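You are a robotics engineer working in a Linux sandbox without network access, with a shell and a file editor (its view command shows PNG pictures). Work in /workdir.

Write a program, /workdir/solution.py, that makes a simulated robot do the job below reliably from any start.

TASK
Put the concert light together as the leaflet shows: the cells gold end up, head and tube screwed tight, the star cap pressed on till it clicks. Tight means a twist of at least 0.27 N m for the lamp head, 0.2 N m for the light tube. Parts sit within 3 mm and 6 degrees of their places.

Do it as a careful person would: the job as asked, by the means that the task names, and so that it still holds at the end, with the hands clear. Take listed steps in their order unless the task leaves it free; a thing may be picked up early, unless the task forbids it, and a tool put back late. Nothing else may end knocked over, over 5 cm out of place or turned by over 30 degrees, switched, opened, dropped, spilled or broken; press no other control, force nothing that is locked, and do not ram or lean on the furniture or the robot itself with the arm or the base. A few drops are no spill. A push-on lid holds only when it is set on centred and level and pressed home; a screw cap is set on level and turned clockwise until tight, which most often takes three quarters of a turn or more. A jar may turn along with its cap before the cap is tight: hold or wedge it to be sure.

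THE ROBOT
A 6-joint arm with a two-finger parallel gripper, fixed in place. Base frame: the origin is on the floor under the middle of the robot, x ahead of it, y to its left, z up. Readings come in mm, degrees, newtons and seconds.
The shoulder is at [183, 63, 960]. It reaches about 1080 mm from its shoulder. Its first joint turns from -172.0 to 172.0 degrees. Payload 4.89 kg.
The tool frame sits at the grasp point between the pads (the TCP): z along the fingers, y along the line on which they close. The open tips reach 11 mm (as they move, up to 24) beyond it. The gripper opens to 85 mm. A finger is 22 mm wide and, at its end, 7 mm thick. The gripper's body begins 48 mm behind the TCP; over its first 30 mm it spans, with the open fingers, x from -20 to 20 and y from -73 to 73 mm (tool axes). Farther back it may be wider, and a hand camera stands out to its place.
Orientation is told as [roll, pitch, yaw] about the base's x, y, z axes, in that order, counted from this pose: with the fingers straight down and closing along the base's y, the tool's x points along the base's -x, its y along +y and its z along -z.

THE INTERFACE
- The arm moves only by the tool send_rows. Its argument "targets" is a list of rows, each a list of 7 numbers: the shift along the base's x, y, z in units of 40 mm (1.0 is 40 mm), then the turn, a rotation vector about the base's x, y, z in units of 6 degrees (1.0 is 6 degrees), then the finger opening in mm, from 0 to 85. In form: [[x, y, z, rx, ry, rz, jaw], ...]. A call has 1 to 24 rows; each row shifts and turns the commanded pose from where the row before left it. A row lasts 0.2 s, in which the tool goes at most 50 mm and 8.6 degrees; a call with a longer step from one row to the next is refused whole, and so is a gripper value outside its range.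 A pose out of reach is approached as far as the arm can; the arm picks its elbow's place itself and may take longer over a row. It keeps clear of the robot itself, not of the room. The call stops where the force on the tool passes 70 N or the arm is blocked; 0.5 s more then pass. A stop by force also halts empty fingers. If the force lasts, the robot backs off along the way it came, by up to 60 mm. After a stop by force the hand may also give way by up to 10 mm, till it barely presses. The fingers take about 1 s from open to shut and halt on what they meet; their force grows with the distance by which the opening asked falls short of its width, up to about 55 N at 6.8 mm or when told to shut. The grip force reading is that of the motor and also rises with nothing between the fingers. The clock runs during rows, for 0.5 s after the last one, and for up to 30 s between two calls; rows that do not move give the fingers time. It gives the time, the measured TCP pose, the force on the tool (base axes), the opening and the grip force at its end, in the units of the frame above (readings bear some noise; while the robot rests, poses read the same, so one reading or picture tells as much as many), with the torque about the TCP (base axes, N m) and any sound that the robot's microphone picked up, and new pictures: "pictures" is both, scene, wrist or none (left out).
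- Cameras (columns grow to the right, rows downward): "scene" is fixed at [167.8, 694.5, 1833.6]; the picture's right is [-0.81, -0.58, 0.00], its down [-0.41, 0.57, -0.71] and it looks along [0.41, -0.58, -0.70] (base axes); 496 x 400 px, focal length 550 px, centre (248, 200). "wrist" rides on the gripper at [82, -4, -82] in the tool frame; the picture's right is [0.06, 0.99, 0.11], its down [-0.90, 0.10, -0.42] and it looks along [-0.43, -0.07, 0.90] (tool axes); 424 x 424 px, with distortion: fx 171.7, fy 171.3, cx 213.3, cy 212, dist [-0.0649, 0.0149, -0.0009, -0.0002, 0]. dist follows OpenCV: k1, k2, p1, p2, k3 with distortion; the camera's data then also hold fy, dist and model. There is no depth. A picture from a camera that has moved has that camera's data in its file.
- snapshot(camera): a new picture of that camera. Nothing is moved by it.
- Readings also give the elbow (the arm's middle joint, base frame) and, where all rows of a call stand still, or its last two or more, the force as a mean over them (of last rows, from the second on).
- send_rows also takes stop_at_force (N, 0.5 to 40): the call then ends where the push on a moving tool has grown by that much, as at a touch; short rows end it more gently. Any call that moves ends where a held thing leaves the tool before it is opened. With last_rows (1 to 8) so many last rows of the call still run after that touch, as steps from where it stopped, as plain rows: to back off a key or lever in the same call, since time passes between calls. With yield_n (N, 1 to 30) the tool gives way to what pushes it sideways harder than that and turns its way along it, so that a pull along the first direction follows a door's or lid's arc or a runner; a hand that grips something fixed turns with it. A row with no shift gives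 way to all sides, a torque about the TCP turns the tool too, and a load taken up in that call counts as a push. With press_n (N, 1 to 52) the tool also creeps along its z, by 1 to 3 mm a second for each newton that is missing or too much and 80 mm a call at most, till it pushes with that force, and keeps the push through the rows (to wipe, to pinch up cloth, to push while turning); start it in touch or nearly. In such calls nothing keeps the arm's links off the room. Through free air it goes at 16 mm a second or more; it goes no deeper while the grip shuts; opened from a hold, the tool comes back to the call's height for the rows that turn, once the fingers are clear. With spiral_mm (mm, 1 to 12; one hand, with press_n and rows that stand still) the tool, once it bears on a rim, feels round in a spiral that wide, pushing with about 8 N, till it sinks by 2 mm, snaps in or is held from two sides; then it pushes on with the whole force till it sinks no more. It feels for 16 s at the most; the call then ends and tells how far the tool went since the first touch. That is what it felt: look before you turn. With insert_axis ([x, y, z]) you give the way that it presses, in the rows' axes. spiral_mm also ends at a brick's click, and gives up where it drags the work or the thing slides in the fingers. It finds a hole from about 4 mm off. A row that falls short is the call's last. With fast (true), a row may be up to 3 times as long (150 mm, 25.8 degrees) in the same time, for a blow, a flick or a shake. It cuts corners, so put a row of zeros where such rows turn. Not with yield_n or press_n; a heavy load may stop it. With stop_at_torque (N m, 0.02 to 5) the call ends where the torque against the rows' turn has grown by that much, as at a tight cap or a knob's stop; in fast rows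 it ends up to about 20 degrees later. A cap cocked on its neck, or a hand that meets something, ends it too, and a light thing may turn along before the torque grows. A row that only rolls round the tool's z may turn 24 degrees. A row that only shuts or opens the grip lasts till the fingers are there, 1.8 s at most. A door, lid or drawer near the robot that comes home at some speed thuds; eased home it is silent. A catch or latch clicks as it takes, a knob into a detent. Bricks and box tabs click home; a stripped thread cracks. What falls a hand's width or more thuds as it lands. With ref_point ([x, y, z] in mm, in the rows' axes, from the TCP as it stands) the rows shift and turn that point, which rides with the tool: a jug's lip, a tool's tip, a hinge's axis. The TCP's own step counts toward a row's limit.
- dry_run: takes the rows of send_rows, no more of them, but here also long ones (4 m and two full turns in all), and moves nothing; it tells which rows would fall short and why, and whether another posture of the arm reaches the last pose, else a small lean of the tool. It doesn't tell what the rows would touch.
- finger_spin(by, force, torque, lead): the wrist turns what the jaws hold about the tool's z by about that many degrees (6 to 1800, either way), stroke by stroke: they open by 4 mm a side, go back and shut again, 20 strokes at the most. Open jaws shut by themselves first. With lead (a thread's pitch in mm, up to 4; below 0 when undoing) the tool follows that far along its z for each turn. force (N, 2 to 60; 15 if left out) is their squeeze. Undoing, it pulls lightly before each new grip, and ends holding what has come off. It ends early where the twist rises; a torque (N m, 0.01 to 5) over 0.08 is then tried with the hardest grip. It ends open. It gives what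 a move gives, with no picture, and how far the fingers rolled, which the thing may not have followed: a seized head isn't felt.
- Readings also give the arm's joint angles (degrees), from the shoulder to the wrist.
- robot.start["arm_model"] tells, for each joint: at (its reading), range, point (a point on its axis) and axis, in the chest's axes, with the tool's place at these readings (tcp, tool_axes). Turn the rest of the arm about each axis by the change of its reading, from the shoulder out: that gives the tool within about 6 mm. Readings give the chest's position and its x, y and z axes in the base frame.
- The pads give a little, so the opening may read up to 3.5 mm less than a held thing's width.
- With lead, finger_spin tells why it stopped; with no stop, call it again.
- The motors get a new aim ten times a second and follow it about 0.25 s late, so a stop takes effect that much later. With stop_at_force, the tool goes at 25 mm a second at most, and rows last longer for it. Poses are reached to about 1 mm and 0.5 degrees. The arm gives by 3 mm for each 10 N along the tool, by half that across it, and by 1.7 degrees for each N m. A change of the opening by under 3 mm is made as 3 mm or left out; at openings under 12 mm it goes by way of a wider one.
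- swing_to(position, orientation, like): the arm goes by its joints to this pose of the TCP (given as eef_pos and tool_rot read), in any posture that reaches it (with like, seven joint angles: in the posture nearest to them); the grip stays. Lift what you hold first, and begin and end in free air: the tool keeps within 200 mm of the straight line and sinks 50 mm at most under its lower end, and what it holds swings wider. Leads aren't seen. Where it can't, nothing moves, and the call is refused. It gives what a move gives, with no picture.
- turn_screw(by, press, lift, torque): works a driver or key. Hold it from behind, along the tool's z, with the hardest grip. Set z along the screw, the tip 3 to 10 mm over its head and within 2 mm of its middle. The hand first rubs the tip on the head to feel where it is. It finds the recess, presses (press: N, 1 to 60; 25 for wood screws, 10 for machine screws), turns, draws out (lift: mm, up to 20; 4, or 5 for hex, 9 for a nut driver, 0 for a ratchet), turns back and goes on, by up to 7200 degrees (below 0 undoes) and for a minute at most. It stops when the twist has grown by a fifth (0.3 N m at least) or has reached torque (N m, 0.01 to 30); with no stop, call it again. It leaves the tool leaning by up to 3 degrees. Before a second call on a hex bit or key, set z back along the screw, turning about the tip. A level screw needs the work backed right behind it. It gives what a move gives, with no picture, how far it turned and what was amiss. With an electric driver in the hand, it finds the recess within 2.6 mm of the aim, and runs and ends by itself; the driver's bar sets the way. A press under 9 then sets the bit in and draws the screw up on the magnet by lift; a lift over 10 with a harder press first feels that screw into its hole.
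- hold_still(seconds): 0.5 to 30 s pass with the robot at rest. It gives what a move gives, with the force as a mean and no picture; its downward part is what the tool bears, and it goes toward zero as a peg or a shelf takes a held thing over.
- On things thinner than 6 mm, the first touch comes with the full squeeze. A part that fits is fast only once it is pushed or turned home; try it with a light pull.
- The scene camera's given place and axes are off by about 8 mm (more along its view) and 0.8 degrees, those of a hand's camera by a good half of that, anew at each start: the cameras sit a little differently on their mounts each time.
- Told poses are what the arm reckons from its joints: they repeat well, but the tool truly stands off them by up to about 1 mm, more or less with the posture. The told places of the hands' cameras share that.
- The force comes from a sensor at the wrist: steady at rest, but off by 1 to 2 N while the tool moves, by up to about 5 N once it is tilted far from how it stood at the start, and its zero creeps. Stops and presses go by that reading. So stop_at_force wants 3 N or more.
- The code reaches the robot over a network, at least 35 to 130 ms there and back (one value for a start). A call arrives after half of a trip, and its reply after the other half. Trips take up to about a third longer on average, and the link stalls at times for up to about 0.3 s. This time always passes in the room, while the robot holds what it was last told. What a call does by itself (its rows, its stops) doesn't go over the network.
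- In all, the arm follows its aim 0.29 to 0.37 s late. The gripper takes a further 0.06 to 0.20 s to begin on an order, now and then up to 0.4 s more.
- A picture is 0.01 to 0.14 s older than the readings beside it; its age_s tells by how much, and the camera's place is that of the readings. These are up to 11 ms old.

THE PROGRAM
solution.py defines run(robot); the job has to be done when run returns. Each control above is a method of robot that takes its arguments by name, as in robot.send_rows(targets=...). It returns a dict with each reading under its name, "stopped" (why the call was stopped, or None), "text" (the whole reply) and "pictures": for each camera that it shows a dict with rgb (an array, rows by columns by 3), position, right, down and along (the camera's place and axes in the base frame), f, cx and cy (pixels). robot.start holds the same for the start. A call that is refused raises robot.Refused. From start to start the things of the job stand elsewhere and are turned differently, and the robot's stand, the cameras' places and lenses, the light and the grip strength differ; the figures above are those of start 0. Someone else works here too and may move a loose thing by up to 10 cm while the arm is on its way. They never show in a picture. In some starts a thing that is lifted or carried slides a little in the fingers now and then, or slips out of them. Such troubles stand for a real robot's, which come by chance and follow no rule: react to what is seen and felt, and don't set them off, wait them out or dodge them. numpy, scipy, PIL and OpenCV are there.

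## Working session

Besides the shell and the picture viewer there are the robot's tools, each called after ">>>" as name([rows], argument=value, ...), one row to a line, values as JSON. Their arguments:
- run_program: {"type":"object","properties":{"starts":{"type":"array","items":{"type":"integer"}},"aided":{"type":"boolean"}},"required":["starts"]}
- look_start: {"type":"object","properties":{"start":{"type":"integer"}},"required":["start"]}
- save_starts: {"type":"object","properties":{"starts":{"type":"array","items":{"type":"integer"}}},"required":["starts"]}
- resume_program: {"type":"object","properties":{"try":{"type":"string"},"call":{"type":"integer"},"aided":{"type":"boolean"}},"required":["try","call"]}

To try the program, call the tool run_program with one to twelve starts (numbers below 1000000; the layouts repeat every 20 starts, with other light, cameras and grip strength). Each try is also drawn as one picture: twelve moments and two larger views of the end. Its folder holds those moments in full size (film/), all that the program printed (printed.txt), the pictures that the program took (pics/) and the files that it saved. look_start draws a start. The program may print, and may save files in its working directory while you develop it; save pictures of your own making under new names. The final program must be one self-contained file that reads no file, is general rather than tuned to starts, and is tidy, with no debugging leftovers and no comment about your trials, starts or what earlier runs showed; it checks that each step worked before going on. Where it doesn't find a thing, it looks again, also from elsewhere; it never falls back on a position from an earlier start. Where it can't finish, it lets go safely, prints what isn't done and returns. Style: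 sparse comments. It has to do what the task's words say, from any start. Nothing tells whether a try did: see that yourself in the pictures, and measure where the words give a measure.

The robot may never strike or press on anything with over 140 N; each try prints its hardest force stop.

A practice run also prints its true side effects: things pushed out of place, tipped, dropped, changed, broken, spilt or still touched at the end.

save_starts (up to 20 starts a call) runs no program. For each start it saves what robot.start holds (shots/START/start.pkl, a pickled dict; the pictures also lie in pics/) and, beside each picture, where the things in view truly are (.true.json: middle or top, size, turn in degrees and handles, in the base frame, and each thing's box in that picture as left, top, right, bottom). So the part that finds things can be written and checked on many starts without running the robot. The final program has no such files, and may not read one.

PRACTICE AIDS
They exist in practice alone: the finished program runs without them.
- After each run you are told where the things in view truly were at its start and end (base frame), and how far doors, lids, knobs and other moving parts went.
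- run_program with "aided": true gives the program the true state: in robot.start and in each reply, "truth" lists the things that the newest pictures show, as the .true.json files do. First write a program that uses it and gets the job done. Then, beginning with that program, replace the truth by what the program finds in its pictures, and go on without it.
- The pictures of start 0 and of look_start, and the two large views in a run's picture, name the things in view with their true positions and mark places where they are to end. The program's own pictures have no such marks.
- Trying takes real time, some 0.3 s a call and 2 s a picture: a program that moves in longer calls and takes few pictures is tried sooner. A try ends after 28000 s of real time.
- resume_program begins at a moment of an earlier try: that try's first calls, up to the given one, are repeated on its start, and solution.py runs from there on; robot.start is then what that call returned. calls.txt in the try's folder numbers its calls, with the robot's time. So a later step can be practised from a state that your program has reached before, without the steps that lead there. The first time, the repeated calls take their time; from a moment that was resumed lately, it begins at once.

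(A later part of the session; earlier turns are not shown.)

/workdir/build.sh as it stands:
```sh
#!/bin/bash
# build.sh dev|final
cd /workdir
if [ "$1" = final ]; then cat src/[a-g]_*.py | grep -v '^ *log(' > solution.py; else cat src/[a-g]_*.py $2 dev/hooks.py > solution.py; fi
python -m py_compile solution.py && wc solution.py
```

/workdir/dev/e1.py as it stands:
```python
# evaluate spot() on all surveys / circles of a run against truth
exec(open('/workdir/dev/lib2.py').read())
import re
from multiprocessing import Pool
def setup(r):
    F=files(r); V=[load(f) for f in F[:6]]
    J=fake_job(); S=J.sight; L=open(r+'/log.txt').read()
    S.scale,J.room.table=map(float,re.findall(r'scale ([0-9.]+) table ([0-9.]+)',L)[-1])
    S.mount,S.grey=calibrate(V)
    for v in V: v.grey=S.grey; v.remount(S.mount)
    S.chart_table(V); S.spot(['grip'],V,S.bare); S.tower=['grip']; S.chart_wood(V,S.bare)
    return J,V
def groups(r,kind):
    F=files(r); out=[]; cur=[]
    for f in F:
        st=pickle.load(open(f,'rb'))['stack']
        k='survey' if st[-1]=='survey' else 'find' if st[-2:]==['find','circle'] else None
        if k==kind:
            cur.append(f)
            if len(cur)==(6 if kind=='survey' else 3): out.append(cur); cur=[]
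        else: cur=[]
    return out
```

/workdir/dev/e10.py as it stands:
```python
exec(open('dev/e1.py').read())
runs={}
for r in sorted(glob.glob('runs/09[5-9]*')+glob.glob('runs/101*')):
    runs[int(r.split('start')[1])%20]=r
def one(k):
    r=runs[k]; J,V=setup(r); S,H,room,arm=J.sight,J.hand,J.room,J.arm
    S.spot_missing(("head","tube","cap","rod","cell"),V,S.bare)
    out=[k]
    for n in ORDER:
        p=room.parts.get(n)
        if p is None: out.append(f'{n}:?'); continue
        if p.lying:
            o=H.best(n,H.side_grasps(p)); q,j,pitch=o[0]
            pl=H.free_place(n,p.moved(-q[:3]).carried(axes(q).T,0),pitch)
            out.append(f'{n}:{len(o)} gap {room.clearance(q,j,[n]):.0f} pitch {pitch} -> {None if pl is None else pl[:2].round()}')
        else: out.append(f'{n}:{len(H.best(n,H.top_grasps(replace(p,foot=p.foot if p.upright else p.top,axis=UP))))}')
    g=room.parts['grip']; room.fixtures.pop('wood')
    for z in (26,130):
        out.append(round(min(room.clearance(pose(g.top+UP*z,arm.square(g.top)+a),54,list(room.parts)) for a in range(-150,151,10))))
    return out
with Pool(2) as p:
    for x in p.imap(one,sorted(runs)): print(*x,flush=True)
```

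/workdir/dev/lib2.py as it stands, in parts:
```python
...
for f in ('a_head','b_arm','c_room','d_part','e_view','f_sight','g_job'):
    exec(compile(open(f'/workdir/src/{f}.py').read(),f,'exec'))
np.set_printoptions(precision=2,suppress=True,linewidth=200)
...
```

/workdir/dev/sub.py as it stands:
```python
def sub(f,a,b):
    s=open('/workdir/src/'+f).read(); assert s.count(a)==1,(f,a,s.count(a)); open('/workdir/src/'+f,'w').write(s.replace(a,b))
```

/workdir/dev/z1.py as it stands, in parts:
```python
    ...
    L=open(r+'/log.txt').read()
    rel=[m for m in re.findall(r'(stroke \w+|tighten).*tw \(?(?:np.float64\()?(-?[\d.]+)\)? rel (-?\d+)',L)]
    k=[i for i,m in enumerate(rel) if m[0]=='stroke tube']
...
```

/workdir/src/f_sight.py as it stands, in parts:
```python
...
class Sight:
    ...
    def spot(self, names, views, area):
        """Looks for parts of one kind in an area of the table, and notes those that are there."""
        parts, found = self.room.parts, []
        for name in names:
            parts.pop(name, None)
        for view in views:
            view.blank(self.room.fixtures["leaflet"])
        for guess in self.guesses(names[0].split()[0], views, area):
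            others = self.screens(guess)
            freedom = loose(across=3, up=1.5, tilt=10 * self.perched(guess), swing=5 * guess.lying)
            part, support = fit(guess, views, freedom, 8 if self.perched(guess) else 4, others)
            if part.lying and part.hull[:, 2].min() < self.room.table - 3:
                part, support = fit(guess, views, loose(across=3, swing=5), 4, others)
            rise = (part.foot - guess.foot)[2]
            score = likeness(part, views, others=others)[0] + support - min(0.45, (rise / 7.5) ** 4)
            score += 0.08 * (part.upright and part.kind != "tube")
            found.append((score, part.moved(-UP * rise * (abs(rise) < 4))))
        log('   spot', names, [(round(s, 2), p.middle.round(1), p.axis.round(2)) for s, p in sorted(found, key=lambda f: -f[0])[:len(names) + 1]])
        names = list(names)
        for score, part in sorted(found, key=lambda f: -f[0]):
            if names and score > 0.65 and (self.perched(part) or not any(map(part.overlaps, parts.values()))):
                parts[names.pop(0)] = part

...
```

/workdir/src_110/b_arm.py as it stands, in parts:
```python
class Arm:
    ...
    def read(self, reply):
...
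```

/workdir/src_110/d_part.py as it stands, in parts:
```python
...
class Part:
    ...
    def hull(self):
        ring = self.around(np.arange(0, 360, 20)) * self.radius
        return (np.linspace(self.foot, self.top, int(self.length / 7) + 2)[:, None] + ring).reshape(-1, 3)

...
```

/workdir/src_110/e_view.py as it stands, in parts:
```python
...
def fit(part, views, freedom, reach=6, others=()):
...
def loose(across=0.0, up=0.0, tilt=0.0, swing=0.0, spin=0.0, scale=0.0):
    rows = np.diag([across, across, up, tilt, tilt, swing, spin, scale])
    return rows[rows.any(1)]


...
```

View /workdir/pics/m1.png

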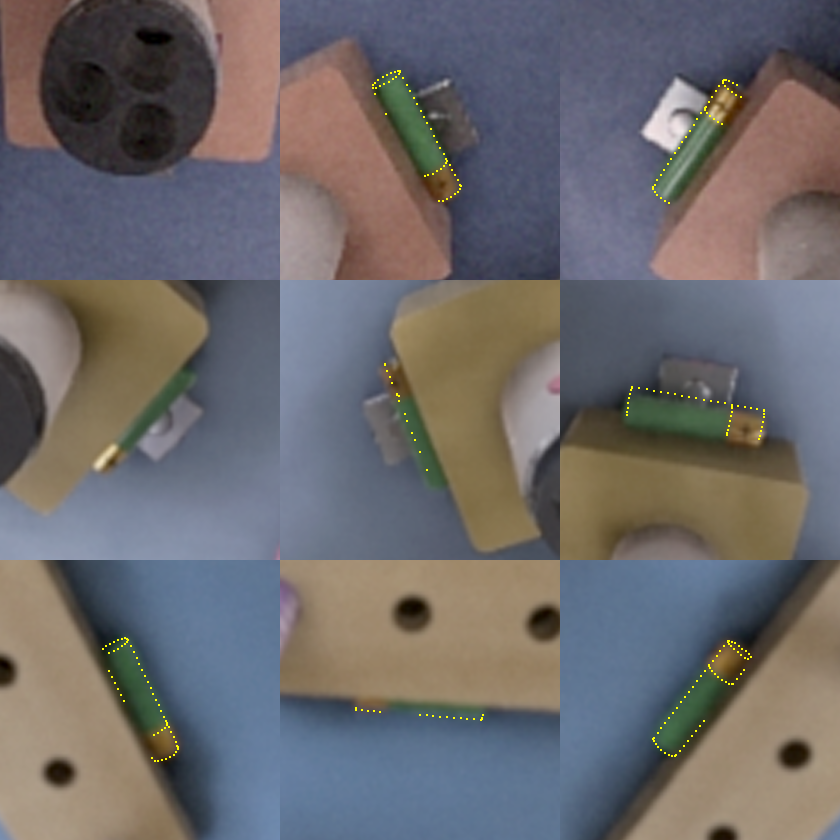

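```bash
cd /workdir && python - <<'E'
exec(open('dev/sub.py').read())
sub('f_sight.py','''            if part.lying and part.hull[:, 2].min() < self.room.table - 3:
                part, support = fit(guess, views, loose(across=3, swing=5), 4, others)
''','')
E
OMP_NUM_THREADS=1 python dev/e10.py | cut -c1-150; ./build.sh final && python dev/lint.py | head -2; ./build.sh dev dev/x_slip3.py
```

```text
0 cell 1:34 cell 2:39 cell 3:20 head:42 rod:42 tube:334 gap 17 pitch -55 -> [589. 120.] cap:0 60 60
1 cell 1:35 cell 2:24 cell 3:40 head:42 rod:42 tube:342 gap 43 pitch -45 -> [ 505. -502.] cap:42 60 60
2 cell 1:33 cell 2:37 cell 3:? head:42 rod:42 tube:262 gap 32 pitch -45 -> [ 445. -412.] cap:42 60 60
3 cell 1:42 cell 2:? cell 3:? head:42 rod:42 tube:152 gap 47 pitch 15 -> [665.  64.] cap:42 60 60
4 cell 1:40 cell 2:42 cell 3:24 head:26 rod:42 tube:408 gap 44 pitch -45 -> [ 416. -501.] cap:38 60 60
5 cell 1:34 cell 2:? cell 3:? head:42 rod:42 tube:332 gap 17 pitch -45 -> [ 650. -292.] cap:42 60 60
6 cell 1:33 cell 2:39 cell 3:24 head:36 rod:42 tube:408 gap 43 pitch -45 -> [ 505. -472.] cap:42 60 60
7 cell 1:30 cell 2:36 cell 3:20 head:42 rod:42 tube:180 gap 19 pitch -45 -> [ 532. -115.] cap:42 60 60
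8 cell 1:36 cell 2:18 cell 3:28 head:42 rod:42 tube:282 gap 48 pitch 15 -> [ 606. -390.] cap:42 60 60
9 cell 1:20 cell 2:38 cell 3:36 head:42 rod:42 tube:239 gap 17 pitch -55 -> [ 523. -110.] cap:42 46 60
10 cell 1:? cell 2:? cell 3:? head:42 rod:42 tube:386 gap 31 pitch -45 -> [ 504. -293.] cap:42 51 60
11 cell 1:37 cell 2:34 cell 3:24 head:42 rod:42 tube:372 gap 16 pitch -45 -> [ 593. -294.] cap:42 60 60
12 cell 1:39 cell 2:30 cell 3:22 head:22 rod:42 tube:260 gap 15 pitch -55 -> [ 562. -439.] cap:42 58 60
13 cell 1:37 cell 2:36 cell 3:24 head:28 rod:42 tube:370 gap 23 pitch -45 -> [ 563. -293.] cap:42 60 60
14 cell 1:40 cell 2:35 cell 3:24 head:42 rod:42 tube:306 gap 43 pitch -45 -> [ 533. -293.] cap:42 58 60
15 cell 1:35 cell 2:29 cell 3:18 head:42 rod:42 tube:260 gap 39 pitch -45 -> [ 505. -442.] cap:42 60 60
16 cell 1:38 cell 2:39 cell 3:24 head:42 rod:42 tube:396 gap 42 pitch -45 -> [ 623. -324.] cap:42 60 60
17 cell 1:36 cell 2:41 cell 3:24 head:42 rod:42 tube:288 gap 44 pitch -45 -> [ 592. -175.] cap:36 60 60
18 cell 1:22 cell 2:35 cell 3:41 head:42 rod:42 tube:398 gap 44 pitch -45 -> [ 564. -353.] cap:42 60 60
19 cell 1:34 cell 2:24 cell 3:39 head:42 rod:42 tube:84 gap 10 pitch -45 -> [671. 120.] cap:42 60 60
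 1304  7953 64113 solution.py
never called run
longest [118, 118, 119, 119, 119] over 120: 0
 1420  8729 70946 solution.py
```

>>> run_program(starts=[280,281,283,285,286,288,289,291,295,297,298,299], aided=true)

```text
start 280: the simulator could not run this start; take another

start 281: the simulator could not run this start; take another

start 283: the simulator could not run this start; take another

start 285: the simulator could not run this start; take another

start 286: the simulator could not run this start; take another

start 288: the simulator could not run this start; take another

start 289: the simulator could not run this start; take another

start 291: the simulator could not run this start; take another

start 295: the simulator could not run this start; take another

start 297: the simulator could not run this start; take another

start 298: the simulator could not run this start; take another

start 299: the simulator could not run this start; take another
```

```bash
cd /workdir; df -h . | tail -1; free -m | head -2; ls runs | tail -n 3; mkdir -p /tmp/old/dev && sed 's#/workdir/src/#/workdir/src_106/#' dev/lib2.py > /tmp/old/lib2.py && sed 's#/workdir/dev/lib2.py#/tmp/old/lib2.py#' dev/e1.py > /tmp/old/e1.py && sed "s#dev/e1.py#/tmp/old/e1.py#; s/sorted(runs)/[0,3,8,19]/" dev/e10.py > /tmp/old/e10.py && OMP_NUM_THREADS=1 python /tmp/old/e10.py | cut -c1-150
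```

```text
/dev/vda        252G   12G   70G  15% /
               total        used        free      shared  buff/cache   available
Mem:            3983         383        3016          13         848        3599
111_start297
111_start298
111_start299
0 cell 1:32 cell 2:39 cell 3:20 head:36 rod:42 tube:220 gap 17 pitch -55 -> [589. 120.] cap:0 60 60
3 cell 1:42 cell 2:? cell 3:? head:42 rod:42 tube:56 gap 40 pitch 15 -> [665.  64.] cap:42 60 60
8 cell 1:36 cell 2:18 cell 3:28 head:36 rod:42 tube:144 gap 37 pitch 15 -> [ 576. -390.] cap:30 60 60
19 cell 1:31 cell 2:24 cell 3:39 head:42 rod:42 tube:43 gap 11 pitch -45 -> [671. 120.] cap:42 60 60
```

>>> run_program(starts=[282], aided=true)

```text
start 282: the program ran to its end; ended at 1330 s after 910 calls; force stops 0; side effects: none; picture: runs/112_start282/film.png
truly, at the start (base frame, mm): slim cell middle [579.0, 42.0, 762.0], turned 1.0 degrees; slim cell middle [578.0, 3.0, 762.0], turned 156.0 degrees; slim cell middle [577.0, -35.0, 762.0], turned 39.0 degrees; glitter rod middle [577.0, -75.0, 786.0], turned -129.0 degrees; lamp head middle [649.0, -525.0, 758.0], turned -30.0 degrees; light tube middle [495.0, -355.0, 752.0], turned -91.0 degrees; star cap middle [350.0, -586.0, 745.0], turned 5.0 degrees; light grip middle [559.0, -268.0, 784.0], turned -96.0 degrees; leaflet middle [772.0, -205.0, 863.0], turned -97.0 degrees; cell holder middle [578.0, -16.0, 747.0], turned -91.0 degrees
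truly, at the end (base frame, mm): glitter rod middle [559.0, -269.0, 893.0], turned -8.0 degrees; lamp head middle [559.0, -269.0, 836.0], turned -13.0 degrees; light tube middle [559.0, -269.0, 900.0], turned -45.0 degrees; star cap middle [559.0, -269.0, 954.0], turned 39.0 degrees; light grip middle [559.0, -269.0, 784.0], turned 174.0 degrees; leaflet middle [772.0, -205.0, 863.0], turned -97.0 degrees; cell holder middle [578.0, -16.0, 747.0], turned -91.0 degrees
The head is tight at 0.61 N m.
The tube is tight at 0.54 N m.
The concert light is put together.
```

```bash
cd /workdir && ./build.sh dev dev/x_slip3.py; grep -E "SLIP|SETBACK" runs/112_start282/log.txt | cut -c1-90
```

```text
 1420  8729 70946 solution.py
[65] SLIP tube [ 462.8 -368.2  827.7]
[65] SETBACK the arm was stopped on its way (forced)
[261] SLIP cell 3 [ 569.8 -187.8  908.3]
[261] SETBACK the arm was stopped on its way (forced)
[421] SLIP head [ 559.6 -268.2  890.3]
[421] SETBACK the arm was stopped on its way (forced)
```

>>> run_program(starts=[340,341,343,345,346,348,349,351,355,357,358,359], aided=true)

```text
start 340: the program ran to its end; ended at 1985 s after 1300 calls; force stops 0; side effects: none; picture: runs/113_start340/film.png
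truly, at the start (base frame, mm): slim cell middle [778.0, 282.0, 763.0], turned 41.0 degrees; slim cell middle [772.0, 243.0, 763.0], turned 15.0 degrees; slim cell middle [766.0, 203.0, 763.0], turned 86.0 degrees; glitter rod middle [760.0, 161.0, 788.0], turned -38.0 degrees; lamp head middle [698.0, -162.0, 758.0], turned -120.0 degrees; light tube middle [848.0, -53.0, 753.0], turned 163.0 degrees; star cap middle [975.0, -250.0, 745.0], turned 147.0 degrees; cell holder middle [769.0, 223.0, 747.0], turned -99.0 degrees
truly, at the end (base frame, mm): glitter rod middle [706.0, -40.0, 900.0], turned 53.0 degrees; lamp head middle [707.0, -40.0, 841.0], turned -34.0 degrees; light tube middle [707.0, -40.0, 907.0], turned -125.0 degrees; star cap middle [707.0, -40.0, 965.0], turned 115.0 degrees; light grip middle [707.0, -40.0, 786.0], turned 139.0 degrees; leaflet middle [1013.0, 34.0, 862.0], turned -77.0 degrees; cell holder middle [769.0, 223.0, 747.0], turned -99.0 degrees
Setback: the arm was stopped on its way (stopped in row 5: the held thing left the tool; the commanded pose is now the measured one).
Setback: the fingers missed the head.
The head is tight at 0.55 N m.
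The tube is tight at 0.47 N m.
Setback: the cap could not be lifted (stopped in row 5: the held thing left the tool; the commanded pose is now the measured one).
The concert light is put together.

start 341: the program ran to its end; ended at 1409 s after 940 calls; force stops 0; side effects: none; picture: runs/113_start341/film.png
truly, at the start (base frame, mm): slim cell middle [597.0, -21.0, 763.0], turned -106.0 degrees; slim cell middle [587.0, -59.0, 763.0], turned 20.0 degrees; slim cell middle [577.0, -98.0, 763.0], turned -147.0 degrees; glitter rod middle [566.0, -138.0, 788.0], turned 76.0 degrees; lamp head middle [624.0, -408.0, 759.0], turned 118.0 degrees; light tube middle [524.0, -487.0, 753.0], turned 123.0 degrees; star cap middle [397.0, -414.0, 746.0], turned -70.0 degrees; cell holder middle [582.0, -79.0, 748.0], turned -105.0 degrees
truly, at the end (base frame, mm): glitter rod middle [540.0, -239.0, 899.0], turned -149.0 degrees; lamp head middle [540.0, -239.0, 840.0], turned -49.0 degrees; light tube middle [540.0, -239.0, 906.0], turned -111.0 degrees; star cap middle [540.0, -239.0, 963.0], turned -44.0 degrees; light grip middle [540.0, -239.0, 786.0], turned 86.0 degrees; cell holder middle [582.0, -79.0, 748.0], turned -105.0 degrees; leaflet middle [819.0, -303.0, 861.0], turned -94.0 degrees
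The head is tight at 0.59 N m.
The tube is tight at 0.43 N m.
Setback: the cap could not be lifted (stopped in row 5: the held thing left the tool; the commanded pose is now the measured one).
The concert light is put together.

start 343: the program ran to its end; ended at 1398 s after 868 calls; force stops 0; side effects: none; picture: runs/113_start343/film.png
truly, at the start (base frame, mm): slim cell middle [753.0, -74.0, 759.0], turned -80.0 degrees; slim cell middle [733.0, -112.0, 759.0], turned -154.0 degrees; slim cell middle [713.0, -150.0, 759.0], turned -42.0 degrees; glitter rod middle [692.0, -190.0, 786.0], turned 101.0 degrees; lamp head middle [626.0, -430.0, 755.0], turned 163.0 degrees; light tube middle [781.0, -363.0, 749.0], turned 81.0 degrees; star cap middle [602.0, -538.0, 741.0], turned -85.0 degrees; light grip middle [660.0, -290.0, 784.0], turned -112.0 degrees
truly, at the end (base frame, mm): glitter rod middle [659.0, -291.0, 907.0], turned -163.0 degrees; lamp head middle [660.0, -291.0, 843.0], turned -162.0 degrees; light tube middle [660.0, -291.0, 914.0], turned -114.0 degrees; star cap middle [660.0, -291.0, 976.0], turned -49.0 degrees; light grip middle [660.0, -291.0, 784.0], turned 118.0 degrees; cell holder middle [723.0, -131.0, 743.0], turned -118.0 degrees; leaflet middle [977.0, -380.0, 860.0], turned -95.0 degrees
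The head is tight at 0.64 N m.
The tube is tight at 0.50 N m.
The concert light is put together.

start 345: the program ran to its end; ended at 1146 s after 784 calls; force stops 0; side effects: none; picture: runs/113_start345/film.png
truly, at the start (base frame, mm): slim cell middle [592.0, 61.0, 761.0], turned 116.0 degrees; slim cell middle [611.0, 25.0, 761.0], turned -117.0 degrees; slim cell middle [630.0, -11.0, 761.0], turned -1.0 degrees; glitter rod middle [651.0, -49.0, 787.0], turned 10.0 degrees; lamp head middle [842.0, -44.0, 757.0], turned 9.0 degrees; light tube middle [695.0, -272.0, 751.0], turned 116.0 degrees; star cap middle [878.0, -305.0, 744.0], turned 40.0 degrees; light grip middle [733.0, -137.0, 784.0], turned -85.0 degrees; cell holder middle [621.0, 7.0, 746.0], turned -62.0 degrees
truly, at the end (base frame, mm): glitter rod middle [733.0, -138.0, 900.0], turned 13.0 degrees; lamp head middle [733.0, -138.0, 840.0], turned -143.0 degrees; light tube middle [733.0, -138.0, 907.0], turned -3.0 degrees; star cap middle [733.0, -138.0, 965.0], turned 47.0 degrees; light grip middle [733.0, -138.0, 784.0], turned -99.0 degrees; cell holder middle [621.0, 7.0, 746.0], turned -62.0 degrees; leaflet middle [1054.0, -70.0, 857.0], turned -83.0 degrees
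The head is tight at 0.58 N m.
The tube is tight at 0.43 N m.
The concert light is put together.

start 346: the program ran to its end; ended at 1386 s after 937 calls; force stops 0; side effects: none; picture: runs/113_start346/film.png
truly, at the start (base frame, mm): slim cell middle [566.0, -13.0, 761.0], turned -122.0 degrees; slim cell middle [544.0, -45.0, 761.0], turned 80.0 degrees; slim cell middle [523.0, -78.0, 761.0], turned 67.0 degrees; glitter rod middle [500.0, -113.0, 786.0], turned 98.0 degrees; lamp head middle [820.0, -413.0, 757.0], turned 82.0 degrees; light tube middle [583.0, -546.0, 752.0], turned -43.0 degrees; star cap middle [526.0, -254.0, 744.0], turned -48.0 degrees
truly, at the end (base frame, mm): glitter rod middle [633.0, -192.0, 896.0], turned -27.0 degrees; lamp head middle [633.0, -192.0, 838.0], turned 142.0 degrees; light tube middle [633.0, -192.0, 903.0], turned 159.0 degrees; star cap middle [633.0, -192.0, 959.0], turned -36.0 degrees; light grip middle [633.0, -192.0, 784.0], turned -37.0 degrees; cell holder middle [533.0, -62.0, 746.0], turned -124.0 degrees; leaflet middle [937.0, -129.0, 858.0], turned -107.0 degrees
Setback: the tube has moved.
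The head is tight at 0.46 N m.
The tube is tight at 0.43 N m.
The concert light is put together.

start 348: the program ran to its end; ended at 1341 s after 930 calls; force stops 0; side effects: none; picture: runs/113_start348/film.png
truly, at the start (base frame, mm): slim cell middle [515.0, 37.0, 765.0], turned -77.0 degrees; slim cell middle [546.0, 12.0, 765.0], turned 159.0 degrees; slim cell middle [576.0, -13.0, 765.0], turned -50.0 degrees; glitter rod middle [608.0, -39.0, 790.0], turned -71.0 degrees; lamp head middle [720.0, -170.0, 761.0], turned -162.0 degrees; light tube middle [690.0, -388.0, 755.0], turned -82.0 degrees; star cap middle [521.0, -202.0, 748.0], turned -28.0 degrees; light grip middle [614.0, -212.0, 788.0], turned -86.0 degrees; cell holder middle [561.0, -1.0, 750.0], turned -39.0 degrees
truly, at the end (base frame, mm): glitter rod middle [614.0, -211.0, 900.0], turned 20.0 degrees; lamp head middle [614.0, -212.0, 842.0], turned 23.0 degrees; light tube middle [614.0, -212.0, 907.0], turned -4.0 degrees; star cap middle [614.0, -212.0, 963.0], turned -39.0 degrees; light grip middle [614.0, -212.0, 788.0], turned -32.0 degrees; leaflet middle [911.0, -146.0, 865.0], turned -105.0 degrees; cell holder middle [561.0, -1.0, 750.0], turned -39.0 degrees
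The head is tight at 0.45 N m.
The tube is tight at 0.45 N m.
The concert light is put together.

start 349: the program ran to its end; ended at 1287 s after 947 calls; force stops 0; side effects: none; picture: runs/113_start349/film.png
truly, at the start (base frame, mm): slim cell middle [523.0, 275.0, 763.0], turned -119.0 degrees; slim cell middle [530.0, 237.0, 763.0], turned 85.0 degrees; slim cell middle [538.0, 199.0, 763.0], turned -157.0 degrees; glitter rod middle [546.0, 159.0, 787.0], turned -107.0 degrees; lamp head middle [590.0, -209.0, 759.0], turned 108.0 degrees; light tube middle [540.0, -100.0, 754.0], turned 180.0 degrees; star cap middle [666.0, -322.0, 746.0], turned 165.0 degrees; light grip middle [618.0, -15.0, 785.0], turned -86.0 degrees; leaflet middle [767.0, 140.0, 870.0], turned -85.0 degrees; cell holder middle [534.0, 218.0, 748.0], turned -79.0 degrees
truly, at the end (base frame, mm): glitter rod middle [618.0, -14.0, 896.0], turned 81.0 degrees; lamp head middle [618.0, -15.0, 838.0], turned 28.0 degrees; light tube middle [618.0, -15.0, 902.0], turned -98.0 degrees; star cap middle [618.0, -15.0, 957.0], turned -171.0 degrees; light grip middle [618.0, -15.0, 785.0], turned -85.0 degrees; leaflet middle [767.0, 140.0, 870.0], turned -85.0 degrees; cell holder middle [534.0, 218.0, 748.0], turned -79.0 degrees
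The head is tight at 0.53 N m.
The tube is tight at 0.42 N m.
The concert light is put together.

start 351: the program ran to its end; ended at 2014 s after 1373 calls; force stops 0; side effects: wr end on the floor; picture: runs/113_start351/film.png
truly, at the start (base frame, mm): slim cell middle [708.0, 112.0, 764.0], turned -34.0 degrees; slim cell middle [708.0, 74.0, 764.0], turned 96.0 degrees; slim cell middle [708.0, 35.0, 764.0], turned 117.0 degrees; glitter rod middle [708.0, -5.0, 788.0], turned 77.0 degrees; lamp head middle [615.0, -473.0, 760.0], turned 58.0 degrees; light tube middle [600.0, -257.0, 754.0], turned -161.0 degrees; star cap middle [796.0, -149.0, 747.0], turned -152.0 degrees; light grip middle [693.0, -124.0, 786.0], turned -89.0 degrees; cell holder middle [708.0, 55.0, 749.0], turned -90.0 degrees
truly, at the end (base frame, mm): glitter rod middle [692.0, -124.0, 896.0], turned -151.0 degrees; lamp head middle [693.0, -124.0, 839.0], turned -121.0 degrees; light tube middle [693.0, -124.0, 903.0], turned -90.0 degrees
The head is tight at 0.51 N m.
Setback: the arm was stopped on its way (stopped in row 6: the held thing left the tool; the commanded pose is now the measured one).
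Setback: the arm was stopped on its way (stopped in row 9: the held thing left the tool; the commanded pose is now the measured one).
The tube is tight at 0.45 N m.
Setback: the arm was stopped on its way (stopped in row 13: the held thing left the tool; the commanded pose is now the measured one).
Setback: the cap was not found.
Setback: the cap was not found.
Setback: the cap was not found.
Setback: found no free way for the arm.
Setback: found no free way for the arm.
Setback: found no free way for the arm.
Not done: cap

start 355: the program ran to its end; ended at 1398 s after 943 calls; force stops 0; side effects: none; picture: runs/113_start355/film.png
truly, at the start (base frame, mm): slim cell middle [572.0, -1.0, 765.0], turned -176.0 degrees; slim cell middle [589.0, -36.0, 765.0], turned -24.0 degrees; slim cell middle [606.0, -70.0, 765.0], turned 67.0 degrees; glitter rod middle [624.0, -107.0, 789.0], turned 31.0 degrees; lamp head middle [359.0, -657.0, 761.0], turned -42.0 degrees; light tube middle [514.0, -447.0, 756.0], turned 1.0 degrees; star cap middle [410.0, -546.0, 748.0], turned 175.0 degrees; cell holder middle [598.0, -53.0, 750.0], turned -64.0 degrees; light grip middle [517.0, -309.0, 787.0], turned -99.0 degrees
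truly, at the end (base frame, mm): glitter rod middle [517.0, -309.0, 898.0], turned -31.0 degrees; lamp head middle [517.0, -309.0, 840.0], turned -15.0 degrees; light tube middle [517.0, -309.0, 904.0], turned -103.0 degrees; star cap middle [517.0, -309.0, 959.0], turned -172.0 degrees; light grip middle [517.0, -309.0, 787.0], turned 51.0 degrees; leaflet middle [815.0, -315.0, 883.0], turned -112.0 degrees; cell holder middle [598.0, -53.0, 750.0], turned -64.0 degrees
The head is tight at 0.51 N m.
The tube is tight at 0.43 N m.
The concert light is put together.

start 357: the program ran to its end; ended at 1133 s after 748 calls; force stops 0; side effects: none; picture: runs/113_start357/film.png
truly, at the start (base frame, mm): slim cell middle [533.0, 240.0, 774.0], turned -49.0 degrees; slim cell middle [529.0, 199.0, 774.0], turned -3.0 degrees; slim cell middle [524.0, 158.0, 774.0], turned -45.0 degrees; glitter rod middle [519.0, 115.0, 800.0], turned 95.0 degrees; lamp head middle [766.0, 42.0, 770.0], turned 162.0 degrees; light tube middle [587.0, -165.0, 764.0], turned 63.0 degrees; star cap middle [809.0, -178.0, 756.0], turned 78.0 degrees; light grip middle [664.0, 11.0, 797.0], turned -80.0 degrees
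truly, at the end (base frame, mm): glitter rod middle [664.0, 11.0, 915.0], turned -136.0 degrees; lamp head middle [664.0, 11.0, 854.0], turned 134.0 degrees; light tube middle [664.0, 11.0, 922.0], turned -92.0 degrees; star cap middle [664.0, 11.0, 981.0], turned 74.0 degrees; light grip middle [664.0, 11.0, 797.0], turned -171.0 degrees; leaflet middle [924.0, 81.0, 879.0], turned -88.0 degrees; cell holder middle [526.0, 179.0, 758.0], turned -96.0 degrees
The head is tight at 0.57 N m.
The tube is tight at 0.55 N m.
The concert light is put together.

start 358: the program ran to its end; ended at 2218 s after 1416 calls; force stops 0; side effects: wr rod on the floor; picture: runs/113_start358/film.png
truly, at the start (base frame, mm): slim cell middle [534.0, 70.0, 759.0], turned -125.0 degrees; slim cell middle [551.0, 32.0, 759.0], turned -21.0 degrees; slim cell middle [568.0, -5.0, 759.0], turned -24.0 degrees; glitter rod middle [586.0, -45.0, 785.0], turned -175.0 degrees; lamp head middle [713.0, -74.0, 754.0], turned 75.0 degrees; light tube middle [526.0, -266.0, 749.0], turned 5.0 degrees; star cap middle [721.0, -298.0, 741.0], turned 96.0 degrees; light grip middle [655.0, -194.0, 782.0], turned -86.0 degrees; cell holder middle [560.0, 14.0, 743.0], turned -65.0 degrees
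truly, at the end (base frame, mm): lamp head middle [654.0, -194.0, 839.0], turned -49.0 degrees; light tube middle [569.0, -362.0, 787.0], turned 42.0 degrees; star cap middle [721.0, -298.0, 741.0], turned 96.0 degrees; cell holder middle [560.0, 14.0, 743.0], turned -65.0 degrees; light grip middle [654.0, -194.0, 782.0], turned 35.0 degrees; leaflet middle [962.0, -152.0, 873.0], turned -90.0 degrees
The head is tight at 0.58 N m.
Setback: the rod was not found.
Setback: the rod was not found.
Setback: the rod was not found.
Setback: the rod was not found.
Setback: the rod was not found.
Setback: the rod was not found.
Setback: the rod was not found.
Not done: rod, tube, cap

start 359: the program ran to its end; ended at 314 s after 184 calls; force stops 0; side effects: none; picture: runs/113_start359/film.png
truly, at the start (base frame, mm): slim cell middle [539.0, 61.0, 774.0], turned -44.0 degrees; slim cell middle [540.0, 23.0, 774.0], turned -106.0 degrees; slim cell middle [541.0, -16.0, 774.0], turned 79.0 degrees; glitter rod middle [541.0, -57.0, 799.0], turned 57.0 degrees; lamp head middle [655.0, -300.0, 770.0], turned 172.0 degrees; light tube middle [699.0, -185.0, 765.0], turned -7.0 degrees; star cap middle [496.0, -334.0, 758.0], turned 37.0 degrees; cell holder middle [540.0, 3.0, 760.0], turned -89.0 degrees; light grip middle [620.0, -174.0, 796.0], turned -92.0 degrees; leaflet middle [888.0, -30.0, 886.0], turned -105.0 degrees
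truly, at the end (base frame, mm): slim cell middle [539.0, 61.0, 774.0], turned -44.0 degrees; slim cell middle [540.0, 23.0, 774.0], turned -106.0 degrees; slim cell middle [583.0, -31.0, 754.0], turned 171.0 degrees; glitter rod middle [541.0, -57.0, 799.0], turned 57.0 degrees; lamp head middle [655.0, -300.0, 770.0], turned 172.0 degrees; light tube middle [691.0, 122.0, 801.0], turned 110.0 degrees; star cap middle [496.0, -334.0, 758.0], turned 37.0 degrees; light grip middle [620.0, -174.0, 796.0], turned -91.0 degrees; cell holder middle [540.0, 3.0, 760.0], turned -89.0 degrees; leaflet middle [888.0, -30.0, 886.0], turned -105.0 degrees
Setback: the cell 1 could not be lifted (stopped in row 3: the held thing left the tool; the commanded pose is now the measured one).
Setback: the cell 1 could not be lifted (stopped in row 3: the held thing left the tool; the commanded pose is now the measured one).
Setback: found no free way for the arm.
Setback: found no free way for the arm.
Setback: found no free way for the arm.
Setback: found no free way for the arm.
Setback: found no free way for the arm.
Not done: cell 1, cell 2, cell 3, head, rod, tube, cap
```

```bash
cd /workdir && cp final_106.py solution.py; tail -n 32 runs/113_start359/log.txt | sed 's/np.float64//g; s/array//g' | cut -c1-200; tail -n 34 runs/113_start359/moves.txt | head -22 | cut -c1-190; grep -E "SLIP|SETBACK|gripped|DONE" runs/113_start351/log.txt | cut -c1-110 | tail -n 18 | head -12; grep -B2 "left the tool" runs/113_start351/moves.txt | tail -n 3 | cut -c1-170
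```

```text
[88] found cell 1 err [-0.8 -1.2 -0.4] tilt 0
[93]    still [0.21 0.19 0.  ] 0.61 [0.75]
[96]    still [ 0.48 -0.09  0.  ] 0.62 [0.75]
[97]    gripped cell 1 10.0 of 9.8 [ 0.   -0.12 49.8 ] [ 0.  0. -1.]
[101] SLIP cell 1 [ 615.9 -155.   914.6]
[101] SETBACK the arm was stopped on its way (forced)
[113]    inspect cell 1 [ 0.1   0.11 -2.62] spin 0 0.48 0.01 err [  46.9 -131.6   74.2] tilt 90
[113]    inspect grip [ 0.12 -0.18 -0.64] spin 0 0.59 0.82 err [-0.1 -0.4 -0.1] tilt 0
[122]    spot ['cell 1'] []
[122]    spot ['cell 1'] [((1.46), ([579.9, -44.1, 753.7]), ([0.17, 0.98, 0.  ])), ((1.01), ([580. , -43.8, 753.7]), ([-0.18, -0.98,  0.  ]))]
[131]    spot ['cell 1'] [((1.41), ([579.6, -43.5, 753.7]), ([0.19, 0.98, 0.  ])), ((1.0), ([579.7, -43.7, 753.7]), ([-0.2 , -0.98,  0.  ]))]
[131] found cell 1 err [-0.4 -0.5 -0.3] tilt 90
[131] rearrange cell 1 [592.71 -46.06 774.93   2.31  11.78 -11.1 ] 61.90212765957449 12 [672.85 -33.62 774.85   3.25  11.55 -15.74]
[136]    still [-0.18  0.31 -0.04] 0.65 [0.84]
[139]    still [-0.36  0.09 -0.07] 0.61 [0.79]
[140]    gripped cell 1 42.4 of 9.8 [  8.4  -20.88  24.3 ] [-0.  1.  0.]
[141] SETBACK the cell 1 could not be lifted (stopped in row 3: the held thing left the tool; the commanded pose is now the measured one)
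[152]    inspect cell 1 [-0.05  0.09 -2.75] spin 0 0.48 0.01 err [  45.9 -137.7   74.1] tilt 90
[152]    inspect grip [ 0.03 -0.05 -0.67] spin 0 0.58 0.82 err [-0.  -0.3 -0.1] tilt 0
[161]    spot ['cell 1'] [((1.47), ([580.6, -38.4, 753.7]), ([0.18, 0.98, 0.  ])), ((1.03), ([580.6, -38.3, 753.7]), ([-0.17, -0.99,  0.  ]))]
[161] found cell 1 err [-0.4 -1.4 -0.3] tilt 90
[161] rearrange cell 1 [ 592.16  -40.46  774.46    1.42    7.87 -190.24] 61.90212765957449 -8 [558.37 208.3  774.38   1.16  -7.92   8.34]
[167]    still [ 0.43  0.17 -0.06] 0.64 [0.87]
[170]    still [ 0.55  0.24 -0.08] 0.62 [0.86]
[171]    gripped cell 1 42.8 of 9.8 [-8.56 20.85 23.4 ] [ 0. -1. -0.]
[172] SETBACK the cell 1 could not be lifted (stopped in row 3: the held thing left the tool; the commanded pose is now the measured one)
[174] SETBACK found no free way for the arm
[176] SETBACK found no free way for the arm
[178] SETBACK found no free way for the arm
[180] SETBACK found no free way for the arm
[182] SETBACK found no free way for the arm
[184] cpu 23
143 withdraw.lift 244.8 [592.7, -46.5, 842.9] [0.2, 11.7, -11.1] F [-0.3, -0.5, -1.2] T [0.07, -0.01, -0.03] o 45.6 
144 mount.confirm.inspect.circle.travel.move.follow 248.8 [619.3, -173.1, 901.2] [0.0, 0.1, 89.6] F [-0.9, -0.4, 0.3] T [0.08, -0.11, 0.0] o 85.2 
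145 mount.confirm.inspect.circle 249.8 [619.3, -173.2, 901.1] [0.0, 0.0, 89.5] F [-0.8, -0.7, 0.0] T [0.12, -0.11, 0.0] o 85.2 
147 mount.confirm.inspect.circle.travel.move.follow 253.9 [619.3, -175.2, 901.4] [-0.1, 0.1, -30.5] F [0.1, -0.3, -0.3] T [0.06, 0.02, -0.03] o 85.2 
148 mount.confirm.inspect.circle 254.9 [619.3, -175.2, 901.4] [-0.1, 0.1, -30.4] F [0.2, -0.5, -0.4] T [0.07, 0.06, -0.02] o 85.2 
150 mount.confirm.inspect.circle.travel.move.follow 259.1 [619.1, -175.1, 901.2] [0.1, -0.3, -150.5] F [-0.1, -0.4, 0.4] T [0.06, -0.01, 0.0] o 85.2 
151 mount.confirm.inspect.circle 260.0 [619.1, -175.1, 901.2] [0.1, -0.3, -150.5] F [-0.3, -0.7, 0.2] T [0.1, -0.03, 0.0] o 85.2 
153 mount.ready.find.circle.travel.move.follow 262.1 [580.3, -43.2, 879.3] [0.2, 0.2, -139.8] F [0.0, -0.6, -0.3] T [0.09, 0.0, 0.0] o 85.2 
154 mount.ready.find.circle 263.0 [580.3, -43.5, 879.3] [0.1, 0.2, -139.8] F [0.4, -0.5, 0.2] T [0.06, 0.08, 0.0] o 85.2 
156 mount.ready.find.circle.travel.move.follow 267.2 [580.3, -43.3, 879.3] [-0.1, 0.0, -19.5] F [-0.3, -0.7, 0.3] T [0.12, -0.02, -0.02] o 85.2 
157 mount.ready.find.circle 268.1 [580.3, -43.3, 879.3] [-0.1, 0.0, -19.5] F [-0.1, -0.7, 0.3] T [0.12, 0.0, -0.02] o 85.2 
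159 mount.ready.find.circle.travel.move.follow 272.1 [580.4, -43.2, 879.3] [0.0, -0.2, 100.1] F [-0.1, -0.4, 0.1] T [0.07, -0.02, -0.01] o 85.2 
160 mount.ready.find.circle 273.1 [580.4, -43.2, 879.4] [0.0, -0.2, 100.0] F [-0.4, -0.4, 0.6] T [0.05, -0.05, -0.02] o 85.2 
162 mount.ready.pick.pick.travel.move.follow 275.8 [580.0, -43.9, 889.2] [0.0, -0.2, 100.0] F [0.2, -0.6, 0.0] T [0.11, 0.05, -0.01] o 85.2 
163 mount.ready.pick.pick.travel.move.follow 281.3 [587.3, -41.0, 884.7] [-4.8, 1.8, -83.1] F [-0.7, -0.8, 0.1] T [0.12, -0.08, -0.02] o 62.4 
164 mount.ready.pick.pick.travel.move.follow 285.0 [591.9, -39.8, 881.4] [-0.1, -7.7, 169.8] F [-0.4, -0.6, -0.2] T [0.1, -0.04, -0.03] o 62.4 
165 mount.ready.pick.pick.travel.move.follow 286.6 [591.8, -40.6, 792.7] [-0.1, -8.1, 169.8] F [-0.7, -0.3, 0.2] T [0.04, -0.08, -0.01] o 62.4 
166 mount.ready.pick.pick.still_there 287.5 [591.7, -40.5, 792.8] [-0.1, -8.1, 169.9] F [-0.7, -0.2, 0.1] T [0.03, -0.09, -0.01] o 62.4 
168 mount.ready.pick.pick.move.follow 289.4 [591.8, -40.5, 774.1] [-0.1, -8.1, 169.9] F [-0.3, -0.7, 0.2] T [0.1, -0.05, -0.02] o 62.4 
169 mount.ready.pick.pick.still_there 290.3 [591.9, -40.5, 774.2] [-0.1, -8.1, 169.9] F [-0.1, -0.2, 0.6] T [0.04, -0.02, -0.01] o 62.4 
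171 mount.ready.pick.pick.grip 292.6 [592.2, -40.5, 775.6] [0.1, -8.3, 169.9] F [-0.8, -0.2, 3.6] T [0.14, 0.05, 0.0] o 42.8 
172 mount.ready.pick.pick.lift 293.8 [591.9, -40.4, 794.7] [0.1, -8.3, 169.8] F [-0.4, -0.1, -0.4] T [0.02, -0.05, -0.01] o 34.8 ['stopped in row 3: the held thing left the tool; the command
[743] SETBACK the arm was stopped on its way (stopped in row 9: the held thing left the tool; the commanded po
[781]    gripped rod 15.2 of 14.8 [39.38  0.41 89.36] [-0.57 -0.   -0.82]
[805]    gripped rod 15.2 of 14.8 [ 0.08  0.18 90.6 ] [ 0. -0. -1.]
[837] DONE mount rod
[853]    gripped tube 32.5 of 32.3 [-0.45 -0.16 95.2 ] [ 0.01  0.   -1.  ]
[970] DONE mount tube
[991]    gripped cap 31.6 of 32.2 [-6.14  0.04 32.05] [ 0.35  0.   -0.94]
[1023]    gripped cap 32.0 of 32.2 [ 0.14  0.19 29.1 ] [ 0.  0. -1.]
[1027] SLIP cap [ 656.1 -230.   920.9]
[1027] SETBACK the arm was stopped on its way (forced)
[1065]    gripped cap 32.0 of 32.2 [-1.61  0.17 11.7 ] [ 0.58 -0.    0.81]
[1068] SETBACK the arm was stopped on its way (stopped in row 13: the held thing left the tool; the commanded 
1066 mount.ready.pick.pick.lift 1618.2 [715.7, -199.6, 795.2] [0.0, -35.8, 92.4] F [0.6, -0.5, -0.2] T [0.11, 0.09, 0.0] o 32.0 
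1067 mount.ready.set_down.travel.move.follow 1619.6 [715.8, -199.5, 824.9] [0.1, -35.8, 92.4] F [0.4, -0.8, -0.2] T [0.14, 0.06, -0.01] o 32.0 
1068 mount.ready.set_down.travel.move.follow 1622.8 [673.2, -258.8, 825.3] [45.1, 0.7, 3.4] F [0.9, -0.7, -0.7] T [0.18, 0.13, 0.05] o 24.8 ['stopped in row 13: the held 
```

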